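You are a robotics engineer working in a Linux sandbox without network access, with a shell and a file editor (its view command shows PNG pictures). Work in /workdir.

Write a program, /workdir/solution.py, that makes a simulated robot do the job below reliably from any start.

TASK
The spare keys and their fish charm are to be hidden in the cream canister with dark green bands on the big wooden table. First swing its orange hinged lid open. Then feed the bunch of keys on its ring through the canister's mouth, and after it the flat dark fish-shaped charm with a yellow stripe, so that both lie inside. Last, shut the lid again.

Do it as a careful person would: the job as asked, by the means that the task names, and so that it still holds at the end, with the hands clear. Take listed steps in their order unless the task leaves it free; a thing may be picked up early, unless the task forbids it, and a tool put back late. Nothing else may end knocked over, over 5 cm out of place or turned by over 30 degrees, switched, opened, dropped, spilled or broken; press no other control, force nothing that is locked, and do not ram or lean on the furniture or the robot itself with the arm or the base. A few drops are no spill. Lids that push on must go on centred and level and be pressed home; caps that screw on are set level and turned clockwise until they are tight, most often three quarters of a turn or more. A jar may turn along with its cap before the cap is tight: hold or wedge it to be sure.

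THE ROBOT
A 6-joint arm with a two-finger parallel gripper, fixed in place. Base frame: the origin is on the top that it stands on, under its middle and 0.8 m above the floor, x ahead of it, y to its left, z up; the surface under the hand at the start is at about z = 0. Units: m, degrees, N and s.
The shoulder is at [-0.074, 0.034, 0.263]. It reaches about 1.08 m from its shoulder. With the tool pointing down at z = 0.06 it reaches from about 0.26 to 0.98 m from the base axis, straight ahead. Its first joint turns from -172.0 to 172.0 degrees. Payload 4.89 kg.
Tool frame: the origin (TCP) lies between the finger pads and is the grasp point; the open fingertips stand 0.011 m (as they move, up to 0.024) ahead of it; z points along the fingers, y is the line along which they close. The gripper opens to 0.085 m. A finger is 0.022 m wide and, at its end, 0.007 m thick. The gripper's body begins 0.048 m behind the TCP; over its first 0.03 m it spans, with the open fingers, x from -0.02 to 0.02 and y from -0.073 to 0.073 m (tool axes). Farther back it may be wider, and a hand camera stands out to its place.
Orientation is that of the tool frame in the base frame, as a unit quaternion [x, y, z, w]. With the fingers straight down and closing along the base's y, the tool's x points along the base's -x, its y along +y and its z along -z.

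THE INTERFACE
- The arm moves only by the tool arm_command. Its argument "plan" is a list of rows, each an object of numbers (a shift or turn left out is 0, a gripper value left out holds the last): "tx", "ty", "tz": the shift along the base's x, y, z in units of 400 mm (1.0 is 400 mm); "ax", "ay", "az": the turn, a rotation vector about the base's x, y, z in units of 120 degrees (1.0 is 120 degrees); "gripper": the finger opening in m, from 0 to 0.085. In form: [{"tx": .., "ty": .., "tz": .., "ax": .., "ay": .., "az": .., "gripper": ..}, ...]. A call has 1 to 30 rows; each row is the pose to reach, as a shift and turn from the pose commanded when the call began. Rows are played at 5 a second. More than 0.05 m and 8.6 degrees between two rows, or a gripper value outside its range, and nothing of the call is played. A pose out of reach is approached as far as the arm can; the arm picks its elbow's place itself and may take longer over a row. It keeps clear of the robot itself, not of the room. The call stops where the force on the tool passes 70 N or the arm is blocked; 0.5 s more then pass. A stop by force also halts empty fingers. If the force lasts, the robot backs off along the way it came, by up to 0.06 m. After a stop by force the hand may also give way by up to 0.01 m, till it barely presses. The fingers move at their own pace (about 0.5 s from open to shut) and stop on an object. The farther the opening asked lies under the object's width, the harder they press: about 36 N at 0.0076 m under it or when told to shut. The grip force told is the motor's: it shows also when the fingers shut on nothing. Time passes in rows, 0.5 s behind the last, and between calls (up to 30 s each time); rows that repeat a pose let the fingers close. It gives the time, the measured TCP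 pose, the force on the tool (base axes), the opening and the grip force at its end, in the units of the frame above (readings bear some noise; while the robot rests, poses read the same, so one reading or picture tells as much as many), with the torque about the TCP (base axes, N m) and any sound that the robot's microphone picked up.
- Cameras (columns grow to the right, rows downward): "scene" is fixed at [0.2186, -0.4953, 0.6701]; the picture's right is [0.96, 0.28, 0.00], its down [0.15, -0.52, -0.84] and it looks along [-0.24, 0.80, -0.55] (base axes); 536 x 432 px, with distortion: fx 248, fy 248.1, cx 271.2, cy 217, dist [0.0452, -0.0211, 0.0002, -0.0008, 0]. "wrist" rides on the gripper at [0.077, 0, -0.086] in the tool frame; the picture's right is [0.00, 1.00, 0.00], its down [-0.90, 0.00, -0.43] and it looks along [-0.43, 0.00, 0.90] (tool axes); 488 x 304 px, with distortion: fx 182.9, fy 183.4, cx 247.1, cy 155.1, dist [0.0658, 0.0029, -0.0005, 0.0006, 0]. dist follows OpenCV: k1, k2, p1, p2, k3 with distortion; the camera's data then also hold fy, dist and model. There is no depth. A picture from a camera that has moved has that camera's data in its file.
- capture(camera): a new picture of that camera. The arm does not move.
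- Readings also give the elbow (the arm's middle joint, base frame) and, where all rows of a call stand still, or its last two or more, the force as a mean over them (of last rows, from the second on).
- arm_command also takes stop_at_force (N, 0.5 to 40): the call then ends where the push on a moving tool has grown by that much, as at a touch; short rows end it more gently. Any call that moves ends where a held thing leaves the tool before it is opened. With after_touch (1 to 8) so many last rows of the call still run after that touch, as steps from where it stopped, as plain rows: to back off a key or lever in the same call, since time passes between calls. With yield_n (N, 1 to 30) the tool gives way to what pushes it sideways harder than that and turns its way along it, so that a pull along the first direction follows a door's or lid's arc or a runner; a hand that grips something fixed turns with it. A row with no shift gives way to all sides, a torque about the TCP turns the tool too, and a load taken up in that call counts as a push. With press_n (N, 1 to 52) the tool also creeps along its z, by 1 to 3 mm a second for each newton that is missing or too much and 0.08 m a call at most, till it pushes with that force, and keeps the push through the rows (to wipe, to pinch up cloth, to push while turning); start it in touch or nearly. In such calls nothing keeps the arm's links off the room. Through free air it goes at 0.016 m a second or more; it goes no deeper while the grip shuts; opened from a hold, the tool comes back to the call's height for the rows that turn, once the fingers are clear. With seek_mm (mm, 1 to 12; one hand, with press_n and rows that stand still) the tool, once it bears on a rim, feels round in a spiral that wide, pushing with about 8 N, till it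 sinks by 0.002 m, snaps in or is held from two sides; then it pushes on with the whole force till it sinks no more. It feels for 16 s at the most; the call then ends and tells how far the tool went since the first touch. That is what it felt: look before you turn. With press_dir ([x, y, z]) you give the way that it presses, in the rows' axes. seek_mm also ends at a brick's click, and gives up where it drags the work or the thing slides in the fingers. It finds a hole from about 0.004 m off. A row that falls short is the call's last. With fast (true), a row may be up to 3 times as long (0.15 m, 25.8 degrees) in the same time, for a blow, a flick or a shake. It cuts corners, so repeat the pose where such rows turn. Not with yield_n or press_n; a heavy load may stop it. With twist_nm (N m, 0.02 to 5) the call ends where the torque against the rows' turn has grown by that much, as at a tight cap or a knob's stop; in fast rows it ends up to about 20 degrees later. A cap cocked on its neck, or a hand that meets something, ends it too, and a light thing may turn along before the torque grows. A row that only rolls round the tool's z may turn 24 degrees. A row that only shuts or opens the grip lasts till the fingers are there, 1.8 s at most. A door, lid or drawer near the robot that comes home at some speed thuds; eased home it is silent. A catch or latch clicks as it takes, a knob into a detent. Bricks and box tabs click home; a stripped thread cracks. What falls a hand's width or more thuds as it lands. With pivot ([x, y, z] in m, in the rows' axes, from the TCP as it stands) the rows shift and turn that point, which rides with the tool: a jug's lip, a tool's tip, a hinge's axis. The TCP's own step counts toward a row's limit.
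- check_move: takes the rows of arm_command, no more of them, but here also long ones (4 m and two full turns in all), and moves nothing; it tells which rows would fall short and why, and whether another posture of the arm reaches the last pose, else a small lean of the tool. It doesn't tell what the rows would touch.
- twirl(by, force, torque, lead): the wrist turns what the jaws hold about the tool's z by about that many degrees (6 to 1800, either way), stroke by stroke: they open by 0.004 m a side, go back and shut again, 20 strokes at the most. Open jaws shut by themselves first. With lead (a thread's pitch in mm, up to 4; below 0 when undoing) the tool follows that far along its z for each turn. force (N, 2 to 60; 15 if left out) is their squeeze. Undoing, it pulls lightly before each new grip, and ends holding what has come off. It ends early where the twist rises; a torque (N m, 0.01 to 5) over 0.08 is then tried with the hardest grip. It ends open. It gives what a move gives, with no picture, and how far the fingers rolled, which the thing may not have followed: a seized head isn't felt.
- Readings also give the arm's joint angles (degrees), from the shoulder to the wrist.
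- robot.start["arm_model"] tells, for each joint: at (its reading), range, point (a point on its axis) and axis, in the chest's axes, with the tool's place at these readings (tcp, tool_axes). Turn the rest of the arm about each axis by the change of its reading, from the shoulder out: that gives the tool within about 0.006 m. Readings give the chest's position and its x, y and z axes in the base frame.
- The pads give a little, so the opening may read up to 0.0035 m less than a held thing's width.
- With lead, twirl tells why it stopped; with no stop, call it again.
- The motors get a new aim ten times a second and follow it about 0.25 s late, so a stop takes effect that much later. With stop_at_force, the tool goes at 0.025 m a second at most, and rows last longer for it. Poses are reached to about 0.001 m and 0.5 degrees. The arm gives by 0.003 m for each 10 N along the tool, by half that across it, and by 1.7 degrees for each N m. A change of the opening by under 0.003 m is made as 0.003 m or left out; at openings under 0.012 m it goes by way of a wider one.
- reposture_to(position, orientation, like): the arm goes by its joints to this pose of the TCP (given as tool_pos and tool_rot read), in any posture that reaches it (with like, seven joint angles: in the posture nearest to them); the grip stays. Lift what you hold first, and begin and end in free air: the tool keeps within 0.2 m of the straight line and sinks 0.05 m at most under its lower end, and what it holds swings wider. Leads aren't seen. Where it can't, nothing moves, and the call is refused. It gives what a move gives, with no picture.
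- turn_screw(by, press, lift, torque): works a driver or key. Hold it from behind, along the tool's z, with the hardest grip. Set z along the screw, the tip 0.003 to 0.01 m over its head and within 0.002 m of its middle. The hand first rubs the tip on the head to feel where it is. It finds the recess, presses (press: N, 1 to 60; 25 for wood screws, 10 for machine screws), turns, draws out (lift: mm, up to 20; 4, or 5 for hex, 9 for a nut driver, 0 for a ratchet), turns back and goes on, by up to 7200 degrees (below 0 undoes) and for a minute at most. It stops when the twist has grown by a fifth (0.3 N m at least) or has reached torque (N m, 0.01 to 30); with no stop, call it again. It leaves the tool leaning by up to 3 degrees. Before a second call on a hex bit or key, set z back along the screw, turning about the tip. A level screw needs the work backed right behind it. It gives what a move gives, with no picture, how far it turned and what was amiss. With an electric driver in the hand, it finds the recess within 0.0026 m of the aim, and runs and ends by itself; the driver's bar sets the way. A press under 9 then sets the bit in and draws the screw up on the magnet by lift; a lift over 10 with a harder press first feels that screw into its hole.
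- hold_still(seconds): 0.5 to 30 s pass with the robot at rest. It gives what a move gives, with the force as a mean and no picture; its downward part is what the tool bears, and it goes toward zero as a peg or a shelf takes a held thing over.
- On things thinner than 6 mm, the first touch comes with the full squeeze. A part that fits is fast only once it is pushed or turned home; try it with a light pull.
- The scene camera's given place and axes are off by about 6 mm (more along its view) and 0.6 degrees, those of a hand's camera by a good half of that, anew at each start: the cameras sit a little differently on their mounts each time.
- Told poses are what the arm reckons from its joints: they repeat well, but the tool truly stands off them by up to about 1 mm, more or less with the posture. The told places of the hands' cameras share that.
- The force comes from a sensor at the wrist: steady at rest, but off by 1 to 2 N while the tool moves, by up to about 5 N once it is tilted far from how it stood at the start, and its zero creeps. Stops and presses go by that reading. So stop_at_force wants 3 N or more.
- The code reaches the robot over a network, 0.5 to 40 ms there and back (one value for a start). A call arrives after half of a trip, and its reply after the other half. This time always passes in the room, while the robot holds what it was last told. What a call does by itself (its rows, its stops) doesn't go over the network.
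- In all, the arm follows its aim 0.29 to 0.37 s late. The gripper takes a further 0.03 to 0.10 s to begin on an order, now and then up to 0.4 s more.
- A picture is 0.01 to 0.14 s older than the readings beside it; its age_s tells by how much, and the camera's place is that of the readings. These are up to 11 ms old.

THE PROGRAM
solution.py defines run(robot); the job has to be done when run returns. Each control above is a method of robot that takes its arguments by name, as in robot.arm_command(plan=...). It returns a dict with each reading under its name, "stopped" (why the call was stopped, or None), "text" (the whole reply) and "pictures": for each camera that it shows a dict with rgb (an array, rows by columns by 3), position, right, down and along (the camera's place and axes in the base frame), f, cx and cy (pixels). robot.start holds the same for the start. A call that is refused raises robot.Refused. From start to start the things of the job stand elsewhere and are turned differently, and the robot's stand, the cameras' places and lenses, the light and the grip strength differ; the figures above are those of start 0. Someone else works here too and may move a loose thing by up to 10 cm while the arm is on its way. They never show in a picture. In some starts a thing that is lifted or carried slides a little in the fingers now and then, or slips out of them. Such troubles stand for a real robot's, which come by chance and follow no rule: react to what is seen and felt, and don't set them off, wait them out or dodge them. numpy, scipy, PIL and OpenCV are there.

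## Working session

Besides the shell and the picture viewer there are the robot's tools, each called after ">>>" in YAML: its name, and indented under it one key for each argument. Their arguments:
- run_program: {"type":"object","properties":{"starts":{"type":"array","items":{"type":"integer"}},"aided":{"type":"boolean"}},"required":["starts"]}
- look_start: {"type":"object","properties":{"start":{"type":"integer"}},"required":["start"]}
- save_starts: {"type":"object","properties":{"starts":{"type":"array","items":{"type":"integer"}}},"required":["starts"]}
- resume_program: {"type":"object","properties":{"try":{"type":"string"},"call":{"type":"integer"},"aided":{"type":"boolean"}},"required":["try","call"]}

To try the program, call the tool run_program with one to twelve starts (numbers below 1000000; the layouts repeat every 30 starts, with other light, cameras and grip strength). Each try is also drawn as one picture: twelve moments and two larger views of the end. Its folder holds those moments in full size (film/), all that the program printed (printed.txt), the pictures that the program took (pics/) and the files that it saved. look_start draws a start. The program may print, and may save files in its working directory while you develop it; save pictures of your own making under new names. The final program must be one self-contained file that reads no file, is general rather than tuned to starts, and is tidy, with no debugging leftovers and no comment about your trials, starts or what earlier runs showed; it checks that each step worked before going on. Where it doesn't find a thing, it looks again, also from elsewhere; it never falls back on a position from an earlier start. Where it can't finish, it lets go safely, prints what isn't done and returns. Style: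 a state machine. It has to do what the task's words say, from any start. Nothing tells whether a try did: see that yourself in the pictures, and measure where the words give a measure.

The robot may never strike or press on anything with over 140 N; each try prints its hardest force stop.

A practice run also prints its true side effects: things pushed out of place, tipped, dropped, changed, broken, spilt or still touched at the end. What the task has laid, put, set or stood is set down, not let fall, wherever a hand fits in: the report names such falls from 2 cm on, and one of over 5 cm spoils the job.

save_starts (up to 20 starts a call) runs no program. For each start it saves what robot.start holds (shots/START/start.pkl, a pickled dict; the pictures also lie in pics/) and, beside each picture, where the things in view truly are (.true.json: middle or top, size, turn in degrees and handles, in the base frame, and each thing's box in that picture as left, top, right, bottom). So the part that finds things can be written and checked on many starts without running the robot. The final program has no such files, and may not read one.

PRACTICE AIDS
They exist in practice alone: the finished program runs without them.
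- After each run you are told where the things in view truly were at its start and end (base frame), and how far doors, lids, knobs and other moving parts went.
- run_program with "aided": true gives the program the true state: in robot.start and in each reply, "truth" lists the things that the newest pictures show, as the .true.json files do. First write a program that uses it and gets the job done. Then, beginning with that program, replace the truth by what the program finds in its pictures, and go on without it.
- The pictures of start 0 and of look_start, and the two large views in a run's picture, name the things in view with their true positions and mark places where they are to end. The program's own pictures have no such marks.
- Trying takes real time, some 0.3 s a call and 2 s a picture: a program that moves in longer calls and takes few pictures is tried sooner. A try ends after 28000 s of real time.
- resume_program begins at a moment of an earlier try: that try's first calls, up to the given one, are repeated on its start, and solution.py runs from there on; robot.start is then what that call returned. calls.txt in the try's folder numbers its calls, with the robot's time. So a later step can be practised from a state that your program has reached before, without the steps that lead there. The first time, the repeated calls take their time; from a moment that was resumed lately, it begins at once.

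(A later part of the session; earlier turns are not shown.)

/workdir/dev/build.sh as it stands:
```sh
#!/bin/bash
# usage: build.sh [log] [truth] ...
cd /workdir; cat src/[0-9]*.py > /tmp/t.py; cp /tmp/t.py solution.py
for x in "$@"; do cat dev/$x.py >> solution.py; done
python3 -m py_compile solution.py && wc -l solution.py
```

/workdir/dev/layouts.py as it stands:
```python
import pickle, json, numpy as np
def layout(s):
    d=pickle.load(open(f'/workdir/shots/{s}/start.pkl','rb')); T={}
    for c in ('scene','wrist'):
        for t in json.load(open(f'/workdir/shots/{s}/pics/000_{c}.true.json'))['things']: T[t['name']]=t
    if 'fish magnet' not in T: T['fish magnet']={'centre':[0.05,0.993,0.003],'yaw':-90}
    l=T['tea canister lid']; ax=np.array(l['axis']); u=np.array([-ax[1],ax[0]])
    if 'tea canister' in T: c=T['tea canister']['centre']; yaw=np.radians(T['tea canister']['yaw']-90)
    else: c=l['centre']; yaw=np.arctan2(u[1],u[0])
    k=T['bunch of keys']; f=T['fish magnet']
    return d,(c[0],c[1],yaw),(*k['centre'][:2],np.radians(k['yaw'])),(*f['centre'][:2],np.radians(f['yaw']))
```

```bash
cd /workdir; dev/build.sh; diff dev/solution_v1.py solution.py; awk 'length>120' solution.py; python3 -m pyflakes solution.py 2>&1 | head
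```

```text
1667 solution.py
386a387
> HANGING = 0.035             # how far under the TCP a held thing reaches
482,483c483,512
<     def route(self, start, goal, can, opening, held=None, step=0.04):
<         """Postures from `start` to `goal`: up over the clutter and the canister, across and down."""
---
>     def detours(self, plain, can, held, table):
>         """Lists of stops on which a load is safer than on the plain way to the mouth; the safest first.
> 
>         Each rises to a spot near the start and goes on by a bend that takes it round the open lid.
>         """
>         plain_poses = self.linkage.poses(np.array(plain))
>         start, goal = plain_poses[[0, -1], :3, 3]
>         level = CLUTTER_HEIGHT + HANGING
>         rises = start * [1, 1, 0] + np.concatenate([[level * UP], circle(0.05, level, 12), circle(0.09, level, 12)])
>         from_can = np.linalg.norm((rises - can.foot)[:, :2], axis=1)
>         bends = can.foot + np.concatenate([circle(radius, z, 18) for radius in (0.07, 0.12, 0.17, 0.22)
>                                            for z in (level, level + 0.045)])
>         places = np.array([(start, rise, bend, goal) for rise in rises[from_can > min(from_can[0] - 0.04, 0.21)]
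>                            for bend in bends])
>         from_lid = can.lid_distance(np.linspace(places[:, 1:-1], places[:, 2:], 10)).min((0, 2))
>         hazards = table.hazard(places) + 0.03 * ramp(from_lid, 0.075, 0.04)
>         safer = (hazards < table.hazard(plain_poses[:, :3, 3])) & (from_lid > 0.04)
>         for _, rise, bend, _ in places[safer][np.argsort(hazards[safer])][:400:4]:
>             stops = []
>             for end, (x, y, z) in ((0, rise), (-1, bend)):
>                 below = self.linkage.postures(frame([x, y, 0.1], plain_poses[end, :3, :3]))
>                 below[PITCH:] = plain[end][PITCH:]
>                 stops.append(self.raised(below, z - HANGING, held))
>             yield [plain[0], *stops, plain[-1]]
> 
>     def route(self, start, goal, can, opening, held=None, table=None):
>         """Postures from `start` to `goal`: up over the clutter and the canister, across and down.
> 
>         With a map of the table, the way stays as low and as far over bare wood as it can.
>         """
488c517
<         def is_free(leg, least):
---
>         def leg_is_free(leg, least):
492a522,527
>         def is_free(stops, need):
>             half = len(stops) // 2 - 1
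>             limits = [leaving] * half + [need if half else min(leaving, arriving)] + [arriving] * half
>             return (all(stop is not None for stop in stops)
>                     and all(leg_is_free(stops[k:k + 2], min(need, limit)) for k, limit in enumerate(limits)))
> 
494,499c529,533
<             for stops, need in self.ways(*ends, held):
<                 half = len(stops) // 2 - 1
<                 limits = [leaving] * half + [need if half else min(leaving, arriving)] + [arriving] * half
<                 if (all(stop is not None for stop in stops)
<                         and all(is_free(stops[k:k + 2], min(need, limit)) for k, limit in enumerate(limits))):
<                     return self.between(stops, step)
---
>             for plain, need in self.ways(*ends, held):
>                 if is_free(plain, need):
>                     detours = self.detours(plain, can, held, table) if table else []
>                     stops = next((detour for detour in detours if is_free(detour, 2 * MARGIN)), plain)
>                     return self.between(stops, 0.04 if held is None else 0.025)
529,530c563,564
<     def best_grasp(self, thing, can, misses):
<         """The easiest way to pinch a lying thing, or None; grips that have missed count for less."""
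---
>     def best_grasp(self, thing, can, misses, limit=np.inf):
>         """The easiest way to pinch a lying thing, if one costs under `limit`; grips that have missed cost more."""
533c567
<         best, least = None, np.inf
---
>         best, least = None, limit
558c592
<         costs += 12 * (1 - np.array([in_sight(pose, points, can) for pose in poses]))
---
>         costs += 12 * (1 - np.array([in_sight(pose, points, can, held) for pose in poses]))
649,650c683,684
< def in_sight(pose, points, can):
<     """The share of the points that the hand's camera sees, clear of the fingers and the canister."""
---
> def in_sight(pose, points, can, held):
>     """The share of the points that the hand's camera sees, clear of the fingers, their load and the canister."""
654a689,690
>     if held is not None:
>         seen &= (np.abs(y) > 0.27 * depth) | (down < -0.38 * depth)
903,904c939,942
<     seen = max((search(picture, replace(can, angle=angle), 0.13, 0.007) for angle in (can.angle, *angles[::9])),
<                key=lambda item: item[0])[1]
---
>     guesses = [replace(can, angle=angle) for angle in (can.angle, *angles[::9])]
>     if can.angle > 60 * DEG:        # an open lid stands out so far that a turn spoils the match
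>         guesses += [replace(can, yaw=can.yaw + change * DEG) for change in (-40, -20, 20, 40)]
>     _, seen = max((search(picture, guess, 0.13, 0.007) for guess in guesses), key=lambda item: item[0])
941,943c979,980
< def top_view(picture, can, middle, radius, spacing):
<     """The tints on a level grid round `middle`; blank where the fingers or the canister hide them."""
<     grid = level_grid(middle, radius, spacing)
---
> def sample_table(picture, can, grid):
>     """The colours on a level grid, and where neither the fingers nor the canister hide it."""
944a982
>     corner, spacing = grid[0, 0], grid[0, 1, 0] - grid[0, 0, 0]
950c988
<             beyond = picture.eye + rays * (middle[2] - picture.eye[2]) / rays[:, 2:]
---
>             beyond = picture.eye + rays * (corner[2] - picture.eye[2]) / rays[:, 2:]
952c990
<             cv2.fillConvexPoly(hidden, cv2.convexHull(np.int32((beyond - grid[0, 0])[:, :2] / spacing)), 1)
---
>             cv2.fillConvexPoly(hidden, cv2.convexHull(np.int32((beyond - corner)[:, :2] / spacing)), 1)
953a992,998
>     return rgb, shown
> 
> 
> def top_view(picture, can, middle, radius, spacing):
>     """The tints on a level grid round `middle`; blank where it is hidden."""
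>     grid = level_grid(middle, radius, spacing)
>     rgb, shown = sample_table(picture, can, grid)
1028,1041c1073,1107
< def bare_table(picture, can, radius):
<     """Spots round the canister where the picture shows nothing but wood within `radius`."""
<     grid = level_grid(can.foot, 0.42, 0.003)
<     rgb, shown = picture.sample(grid)
<     red, green, blue = np.moveaxis(rgb + 1, -1, 0)
<     wood = shown & (green / red > 0.62) & (green / red < 0.92) & (blue / green > 0.45) & (blue / green < 0.8)
<     if not wood.any():
<         return []
<     level = np.log(green)
<     wood &= green > 0.7 * np.median(green[wood])
<     wood &= np.abs(cv2.GaussianBlur(level, (0, 0), 1.0) - cv2.GaussianBlur(level, (0, 0), 4)) < 0.08
<     wood &= np.linalg.norm(grid - picture.eye, axis=-1) < 0.45
<     room = cv2.distanceTransform(np.pad(wood, 1).astype(np.uint8), cv2.DIST_L2, 3)[1:-1, 1:-1] * 0.003
<     return grid[::7, ::7][room[::7, ::7] > radius]
---
> class TableMap:
>     """Where the table round the canister is bare wood. The pictures vote, those from right above a spot most."""
>     RADIUS, SPACING = 0.52, 0.004
> 
>     def __init__(self, pictures, can, vacated):
>         self.grid = level_grid(can.foot, self.RADIUS, self.SPACING)
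>         votes = np.zeros(self.grid.shape[:2])
>         for picture in pictures:
>             rgb, shown = sample_table(picture, can, self.grid)
>             red, green, blue = np.moveaxis(rgb + 1, -1, 0)
>             level = np.log(green)
>             wood = ((green / red > 0.62) & (green / red < 0.92) & (blue / green > 0.42) & (blue / green < 0.8)
>                     & (np.abs(cv2.GaussianBlur(level, (0, 0), 0.8) - cv2.GaussianBlur(level, (0, 0), 3)) < 0.11))
>             steepness = picture.eye[2] / np.linalg.norm(self.grid - picture.eye, axis=-1)
>             votes += np.where(wood, 1, -0.7) * (shown & (steepness > 0.5)) * steepness ** 2
>         bare = votes > 0
>         for middle, radius in ((can.foot, BODY_RADIUS + 0.03), (vacated, PATTERN_RADIUS + 0.008)):
>             bare |= np.linalg.norm((self.grid - middle)[..., :2], axis=-1) < radius
>         self.distances = cv2.distanceTransform(np.pad(bare[1:-1, 1:-1], 1).astype(np.uint8), cv2.DIST_L2, 3)
> 
>     def room(self, points):
>         """How far the bare table reaches round the spots under these points."""
>         cells = np.clip(np.round((points - self.grid[0, 0]) / self.SPACING), 0, len(self.grid) - 1).astype(int)
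>         return self.distances[cells[..., 1], cells[..., 0]] * self.SPACING
> 
>     def spots(self, room):
>         """Spots with at least this much bare table round them."""
>         coarse = self.grid[::6, ::6]
>         return coarse[self.room(coarse) > room]
> 
>     def hazard(self, places):
>         """A measure of the harm that a load could come to if it fell on the way through these places."""
>         points = np.linspace(places[..., :-1, :], places[..., 1:, :], 10)
>         bouncing_off = np.exp(-self.room(points) / (0.25 * points[..., 2])).mean(0)
>         return ((bouncing_off + 0.05) * np.linalg.norm(np.diff(places, axis=-2), axis=-1)).sum(-1)
1244c1310
<     def travel(self, goal, opening=None):
---
>     def travel(self, goal, opening=None, table=None):
1247c1313
<         route = self.planner.route(self.arm.aim, goal, self.can, width, self.load, 0.025 if self.held else 0.04)
---
>         route = self.planner.route(self.arm.aim, goal, self.can, width, self.load, table)
1251c1317,1318
<         wary = near & (np.diff(poses[:, 2, 3]) < 0.005)
---
>         steps = np.diff(poses[:, :3, 3], axis=0)
>         wary = near & (steps[:, 2] < np.maximum(np.hypot(steps[:, 0], steps[:, 1]), 0.005))
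1286,1287c1353
<         """The pictures at hand, then new ones: of the spot `first` and of the next places round the canister."""
<         yield from self.pictures[::-1]
---
>         """New pictures, one by one: of the spot `first` and of the next places round the canister."""
1333c1399,1402
<         seen = survey_canister(self.photograph(), self.can)
---
>         picture = self.photograph()
>         if self.held is not None:
>             picture.hide(apply(picture.tool, self.load))
>         seen = survey_canister(picture, self.can)
1411c1480
<         for picture in self.table_views(self.lost_at.get(self.target)):
---
>         for picture in itertools.chain(self.pictures[::-1], self.table_views(self.lost_at.get(self.target))):
1524,1525c1593,1594
<         for picture in self.table_views():
<             spots = [spot for spot in bare_table(picture, self.can, 0.06)
---
>         for pictures in itertools.accumulate(([view] for view in self.table_views()), initial=self.pictures):
>             spots = [spot for spot in TableMap(pictures, self.can, lay).spots(0.065)
1528c1597
<             for spot in sorted(spots, key=lambda spot: np.linalg.norm(spot - lay) + 0.5 * spot @ outward)[:24:3]:
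---
>             for spot in sorted(spots, key=lambda spot: np.linalg.norm(spot - lay) + 0.5 * spot @ outward)[:60:3]:
1532,1535c1601,1603
<                 if self.planner.room_along(way_down, self.can, held.width + RELEASE) > 2 * MARGIN:
<                     grasp = self.planner.best_grasp(thing, open_can, self.misses)
<                     if grasp and grasp.cost < AWKWARD / 2:
<                         return thing, pose
---
>                 if (self.planner.room_along(way_down, self.can, held.width + RELEASE) > 2 * MARGIN
>                         and self.planner.best_grasp(thing, open_can, Counter(), AWKWARD / 2)):
>                     return thing, pose
1550c1618,1619
<         self.travel(over)
---
>         from_table = self.arm.pose[2, 3] < RIM_HEIGHT
>         self.travel(over, table=TableMap(self.pictures, self.can, held.thing.pose[:3, 3]) if from_table else None)
python3.13: No module named pyflakes
```

```bash
cd /workdir; time python3 dev/sim5.py 10 500 | tail -25
```

```text
5 4 fish at -0.120 1.049 yaw 218 moved 0.16 hub 1.06 can 0.43 ['NOGRASP']
5 8 fish at -0.122 1.048 yaw 312 moved 0.16 hub 1.06 can 0.38 ['NOGRASP']
8 0 fish at 0.552 0.704 yaw 166 moved 0.19 hub 0.86 can 0.12 ['VIS']
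8 4 fish at 0.873 0.593 yaw 137 moved 0.15 hub 1.01 can 0.31 ['NOFEED']
8 8 fish at 0.741 0.849 yaw 332 moved 0.18 hub 1.09 can 0.28 ['NOGRASP']
16 0 fish at -0.007 1.086 yaw 366 moved 0.11 hub 1.09 can 0.24 ['NOGRASP']
15 4 fish at -0.047 0.925 yaw 39 moved 0.13 hub 0.93 can 0.33 ['NOFEED']
16 4 fish at 0.085 1.083 yaw 62 moved 0.10 hub 1.08 can 0.21 ['NOGRASP']
22 0 fish at 0.746 0.724 yaw 156 moved 0.15 hub 1.00 can 0.32 ['NOFEED']
22 1 bunch at 0.805 0.623 yaw 328 moved 0.20 hub 0.97 can 0.26 ['NOGRASP']
22 7 bunch at 0.689 0.647 yaw 48 moved 0.18 hub 0.90 can 0.16 ['NOFEED']
22 8 fish at 0.569 0.737 yaw 261 moved 0.17 hub 0.90 can 0.12 ['VIS', 'ROUTE hover']
26 0 fish at 0.021 0.964 yaw 368 moved 0.12 hub 0.96 can 0.25 ['NOFEED']
27 4 fish at -0.026 1.067 yaw 346 moved 0.11 hub 1.07 can 0.24 ['NOGRASP']
27 8 fish at -0.054 1.010 yaw 113 moved 0.11 hub 1.02 can 0.20 ['NOGRASP']
Counter({'n': 268, 'NOGRASP': 8, 'NOFEED': 5, 'SHUTFIRST': 3, 'VIS': 2, 'ROUTE hover': 1})
real	3m47.117s
user	6m39.726s
sys	0m47.588s
```

```bash
cd /workdir; grep MOVED runs/0[23]*/printed.txt | grep "fish" | cut -c1-190 | head; echo; grep MOVED runs/0[23]*/printed.txt | grep "bunch" | grep -v "^runs/028\|^runs/033" | cut -c1-190 | head -50; sed -n 1,40p dev/sim_moved.py
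```

```text
runs/020_start27/printed.txt:MOVED call 183 t 441 pick fish magnet [0.05, 0.993] -90.0 -> [0.046, 0.99] -104.0 tool [0.05 1.   0.03] [0.05 1.   0.03]
runs/021_start16/printed.txt:MOVED call 20 t 59 pick fish magnet [0.051, 0.991] -105.0 -> [0.055, 0.986] -103.0 tool [0.04 0.99 0.02] [0.04 0.99 0.03]
runs/021_start16/printed.txt:MOVED call 97 t 214 pick fish magnet [0.055, 0.986] -103.0 -> [0.055, 0.981] -118.0 tool [0.05 0.98 0.02] [0.04 0.98 0.03]
runs/021_start16/printed.txt:MOVED call 98 t 216 pick fish magnet [0.055, 0.981] -118.0 -> [0.058, 0.977] -118.0 tool [0.05 0.98 0.02] [0.04 0.98 0.04]
runs/021_start27/printed.txt:MOVED call 63 t 146 pick fish magnet [0.05, 0.993] -90.0 -> [0.061, 0.984] -105.0 tool [0.04 0.99 0.02] [0.04 0.99 0.03]
runs/021_start27/printed.txt:MOVED call 64 t 147 pick fish magnet [0.061, 0.984] -105.0 -> [0.071, 0.975] -103.0 tool [0.04 0.99 0.02] [0.04 0.99 0.03]

runs/020_start24/printed.txt:MOVED call 63 t 137 pick bunch of keys [0.104, 0.493] -44.0 -> [0.101, 0.49] -40.0 tool [0.13 0.47 0.03] [0.13 0.47 0.08]
runs/023_start56/printed.txt:MOVED call 67 t 146 pick bunch of keys [0.061, 0.602] 31.0 -> [0.09, 0.61] 9.0 tool [0.03 0.58 0.03] [0.03 0.58 0.03]
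runs/023_start57/printed.txt:MOVED call 60 t 135 pick bunch of keys [0.053, 0.735] 118.0 -> [0.055, 0.74] 101.0 tool [0.07 0.71 0.03] [0.07 0.71 0.03]
runs/025_start76/printed.txt:MOVED call 58 t 142 pick bunch of keys [0.11, 0.681] 71.0 -> [0.111, 0.687] 72.0 tool [0.12 0.71 0.03] [0.12 0.71 0.07]
runs/025_start86/printed.txt:MOVED call 34 t 83 pick bunch of keys [0.045, 0.444] -54.0 -> [0.071, 0.515] -53.0 tool [0.07 0.4  0.12] [0.06 0.42 0.07]
runs/026_start68/printed.txt:MOVED call 30 t 75 pick bunch of keys [0.356, 0.357] -160.0 -> [0.277, 0.351] -169.0 tool [0.3  0.34 0.12] [0.32 0.35 0.07]
runs/026_start68/printed.txt:MOVED call 32 t 78 find_thing bunch of keys [0.277, 0.351] -169.0 -> [0.265, 0.35] -170.0 tool [0.32 0.35 0.07] [0.3  0.36 0.22]
runs/026_start72/printed.txt:MOVED call 45 t 116 pick bunch of keys [0.602, 0.432] 120.0 -> [0.596, 0.44] 126.0 tool [0.62 0.41 0.03] [0.62 0.41 0.03]
runs/026_start72/printed.txt:MOVED call 60 t 158 pick bunch of keys [0.596, 0.44] 125.0 -> [0.595, 0.447] 120.0 tool [0.61 0.41 0.03] [0.62 0.41 0.03]
runs/026_start72/printed.txt:MOVED call 76 t 198 pick bunch of keys [0.596, 0.449] 127.0 -> [0.597, 0.469] 106.0 tool [0.62 0.42 0.03] [0.62 0.42 0.02]
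runs/026_start72/printed.txt:MOVED call 93 t 249 pick bunch of keys [0.597, 0.469] 106.0 -> [0.587, 0.504] 119.0 tool [0.61 0.43 0.03] [0.61 0.43 0.03]
runs/027_start68/printed.txt:MOVED call 11 t 30 find_thing bunch of keys [0.356, 0.357] -160.0 -> [0.412, 0.392] -145.0 tool [0.3  0.34 0.12] [0.36 0.36 0.07]
runs/027_start68/printed.txt:MOVED call 28 t 60 find_thing bunch of keys [0.412, 0.392] -145.0 -> [0.407, 0.401] -147.0 tool [0.41 0.4  0.02] [0.42 0.4  0.03]
runs/027_start68/printed.txt:MOVED call 40 t 83 find_thing bunch of keys [0.406, 0.402] -145.0 -> [0.4, 0.409] -144.0 tool [0.41 0.41 0.02] [0.41 0.41 0.03]
runs/029_start80/printed.txt:MOVED call 34 t 85 pick bunch of keys [0.345, 0.046] 166.0 -> [0.371, -0.002] 168.0 tool [0.32 0.02 0.08] [0.32 0.02 0.06]
runs/029_start80/printed.txt:MOVED call 35 t 87 pick bunch of keys [0.371, -0.002] 168.0 -> [0.387, -0.03] 168.0 tool [0.32 0.03 0.06] [0.32 0.03 0.04]
runs/029_start88/printed.txt:MOVED call 83 t 183 pick bunch of keys [0.337, 0.31] -13.0 -> [0.346, 0.309] 0.0 tool [0.37 0.3  0.02] [0.37 0.3  0.07]
runs/029_start88/printed.txt:MOVED call 100 t 215 feed bunch of keys [0.383, 0.309] -174.0 -> [0.389, 0.303] -166.0 tool [0.4  0.32 0.23] [0.38 0.31 0.23]
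runs/029_start89/printed.txt:MOVED call 33 t 83 pick bunch of keys [0.178, 0.366] 48.0 -> [0.156, 0.417] 47.0 tool [0.2  0.39 0.07] [0.2  0.39 0.06]
runs/029_start89/printed.txt:MOVED call 34 t 85 pick bunch of keys [0.156, 0.417] 47.0 -> [0.139, 0.458] 44.0 tool [0.2  0.39 0.06] [0.2  0.39 0.03]
runs/030_start18/printed.txt:MOVED call 39 t 96 pick bunch of keys [0.421, 0.524] -46.0 -> [0.428, 0.522] -44.0 tool [0.45 0.53 0.02] [0.45 0.53 0.07]
runs/030_start56/printed.txt:MOVED call 33 t 76 pick bunch of keys [0.045, 0.444] -54.0 -> [0.037, 0.438] -54.0 tool [0.08 0.44 0.07] [0.08 0.44 0.06]
runs/030_start56/printed.txt:MOVED call 34 t 78 pick bunch of keys [0.037, 0.438] -54.0 -> [-0.007, 0.402] -50.0 tool [0.08 0.44 0.06] [0.08 0.44 0.03]
runs/030_start66/printed.txt:MOVED call 62 t 130 pick bunch of keys [0.544, 0.386] -23.0 -> [0.549, 0.385] -16.0 tool [0.57 0.37 0.03] [0.57 0.37 0.07]
runs/030_start76/printed.txt:MOVED call 61 t 145 feed bunch of keys [0.079, 0.717] -173.0 -> [0.079, 0.719] -172.0 tool [0.09 0.72 0.18] [0.09 0.71 0.17]
runs/030_start84/printed.txt:MOVED call 92 t 204 feed bunch of keys [-0.033, 0.777] -87.0 -> [-0.021, 0.779] -67.0 tool [-0.01  0.78  0.12] [-0.01  0.78  0.19]
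runs/031_start90/printed.txt:MOVED call 38 t 95 pick bunch of keys [0.409, 0.317] 65.0 -> [0.412, 0.32] 68.0 tool [0.42 0.35 0.03] [0.42 0.35 0.07]
runs/031_start93/printed.txt:MOVED call 54 t 130 pick bunch of keys [0.262, 0.417] 23.0 -> [0.219, 0.386] 37.0 tool [0.29 0.43 0.07] [0.29 0.43 0.06]
runs/031_start93/printed.txt:MOVED call 55 t 132 pick bunch of keys [0.219, 0.386] 37.0 -> [0.186, 0.363] 39.0 tool [0.29 0.43 0.06] [0.29 0.43 0.03]
runs/031_start93/printed.txt:MOVED call 70 t 157 pick bunch of keys [0.186, 0.364] 39.0 -> [0.188, 0.383] 38.0 tool [0.19 0.4  0.02] [0.18 0.4  0.08]
runs/031_start98/printed.txt:MOVED call 31 t 73 pick bunch of keys [0.356, 0.357] -160.0 -> [0.366, 0.301] -161.0 tool [0.33 0.35 0.07] [0.33 0.35 0.06]
runs/031_start99/printed.txt:MOVED call 34 t 81 pick bunch of keys [0.316, -0.501] -125.0 -> [0.282, -0.456] -119.0 tool [ 0.3  -0.53  0.07] [ 0.3  -0.53  0.06]
runs/031_start99/printed.txt:MOVED call 35 t 83 pick bunch of keys [0.282, -0.456] -119.0 -> [0.276, -0.447] -119.0 tool [ 0.3  -0.53  0.06] [ 0.3  -0.53  0.03]
runs/034_start203/printed.txt:MOVED call 35 t 84 pick bunch of keys [0.384, -0.138] 74.0 -> [0.39, -0.138] 74.0 tool [ 0.39 -0.11  0.07] [ 0.39 -0.11  0.06]
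runs/034_start203/printed.txt:MOVED call 36 t 86 pick bunch of keys [0.39, -0.138] 74.0 -> [0.463, -0.132] 73.0 tool [ 0.39 -0.11  0.06] [ 0.39 -0.11  0.03]
runs/037_start206/printed.txt:MOVED call 99 t 252 pick bunch of keys [0.015, 0.518] 110.0 -> [0.004, 0.53] 114.0 tool [-0.02  0.53  0.03] [-0.02  0.53  0.08]
runs/037_start206/printed.txt:MOVED call 138 t 365 pick bunch of keys [0.018, 0.488] 114.0 -> [0.013, 0.49] 115.0 tool [-0.02  0.5   0.03] [-0.02  0.5   0.07]
runs/037_start206/printed.txt:MOVED call 153 t 413 pick bunch of keys [0.014, 0.49] 115.0 -> [0.01, 0.492] 116.0 tool [-0.02  0.5   0.03] [-0.02  0.5   0.07]
runs/038_start6/printed.txt:MOVED call 41 t 96 check_canister bunch of keys [0.78, 0.171] -89.0 -> [0.906, -0.577] -89.0 tool [0.62 0.36 0.15] [0.62 0.36 0.12]
runs/038_start6/printed.txt:MOVED call 42 t 97 check_canister bunch of keys [0.906, -0.577] -89.0 -> [0.934, -0.616] -58.0 tool [0.62 0.36 0.12] [0.62 0.36 0.1 ]
import sys,time; sys.path[:0]=['/workdir/dev','/tmp']
from t import *
from layouts import layout
import pickle
def best(P,th,can):
    g=P.best_grasp(th,can,Counter())
    return '%5.1f (%2.0f,%4.0f,t%3.0f)'%(g.cost,g.grip.x*1000,g.grip.yaw/DEG,g.tilt/DEG) if g else '      none          '
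def moved(s,c,k,f,n,rng):
    out=[]; F=Lying(FISH,*f); K=Lying(KEYS,*k)
    while len(out)<n:
        d=heading(rng.uniform(0,7))*rng.uniform(0.05,0.09); can=Canister(c[0]+d[0],c[1]+d[1],c[2]+rng.uniform(-7,7)*DEG)
        if (can.foot-F.pose[:3,3])@F.pose[:3,1]>0.075: continue
        if min(can.body_distance(apply(T.pose,T.shape.outline)).min() for T in(F,K))<0.008 or min(np.linalg.norm(T.pose[:2,3]-can.foot[:2]) for T in (F,K))<0.06: continue
        out.append(can)
    return out
if __name__=='__main__':
    rng=np.random.default_rng(0); hard=[]
    for s in range(30):
        d,c,k,f=layout(s); P=Planner(d); o=Canister(*c,WIDE_OPEN); sh=Canister(*c)
        K,F=Lying(KEYS,*k),Lying(FISH,*f); cnt=Counter()
        for can in moved(s,c,k,f,10,rng):
            for T in (K,F):
                g=P.best_grasp(T,replace(can,angle=WIDE_OPEN),Counter())
                if g is None:
                    g=P.best_grasp(T,can,Counter()); cnt[T.shape.name+(' reshut' if g else ' NONE')]+=1
                    if g is None: hard.append((s,T.shape.name,(can.x,can.y,can.yaw)))
            for name,fn in(('lift',lambda:P.lid_lift(can,60*DEG)),('push',lambda:P.lid_push(replace(can,angle=60*DEG),WIDE_OPEN)),('shut',lambda:P.lid_push(replace(can,angle=WIDE_OPEN),6*DEG))):
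                try: fn()
                except Setback: cnt['NO '+name]+=1
        print('%2d'%s,'open',best(P,F,o),'shut',best(P,F,sh),dict(cnt),flush=True)
    pickle.dump(hard,open('/workdir/dev/hard.pkl','wb'))
```

```bash
cd /workdir; ls; ls dev; dev/build.sh; wc -l solution.py; cp solution.py dev/solution_v2.py; md5sum solution.py; grep -n "truth\|open(\|np.save\|imwrite" solution.py | head
```

```text
__pycache__
dev
pics
runs
shots
solution.py
src
start0
survey.py
base.py
brief.py
build.sh
cal.pkl
data.py
exp1.py
exp_aside.py
exp_carry.py
exp_carry2.py
exp_carry3.py
exp_carry4.py
exp_clut.py
exp_edge.py
exp_edge2.py
exp_head.py
exp_hold.py
exp_keys.py
exp_lift.py
exp_map.py
exp_map2.py
exp_map3.py
exp_path.py
exp_ref.py
exp_route.py
exp_scatter.py
exp_slide.py
exp_slip.py
exp_spots.py
exp_survey.py
grip_stats.py
hard.pkl
inside.py
jolt.py
layouts.py
log.py
mont.py
ref_fish.npy
ref_keys.npy
showpics.py
sim2.py
sim3.py
sim4.py
sim5.py
sim_moved.py
solution_v1.py
src_v1
test_can.py
test_find.py
test_fit.py
truth.py
verify.py
vis.py
1667 solution.py
1667 solution.py
2955545a7aabb5d1e200caae3ee79906  solution.py
1454:    def push_lid_open(self):
```

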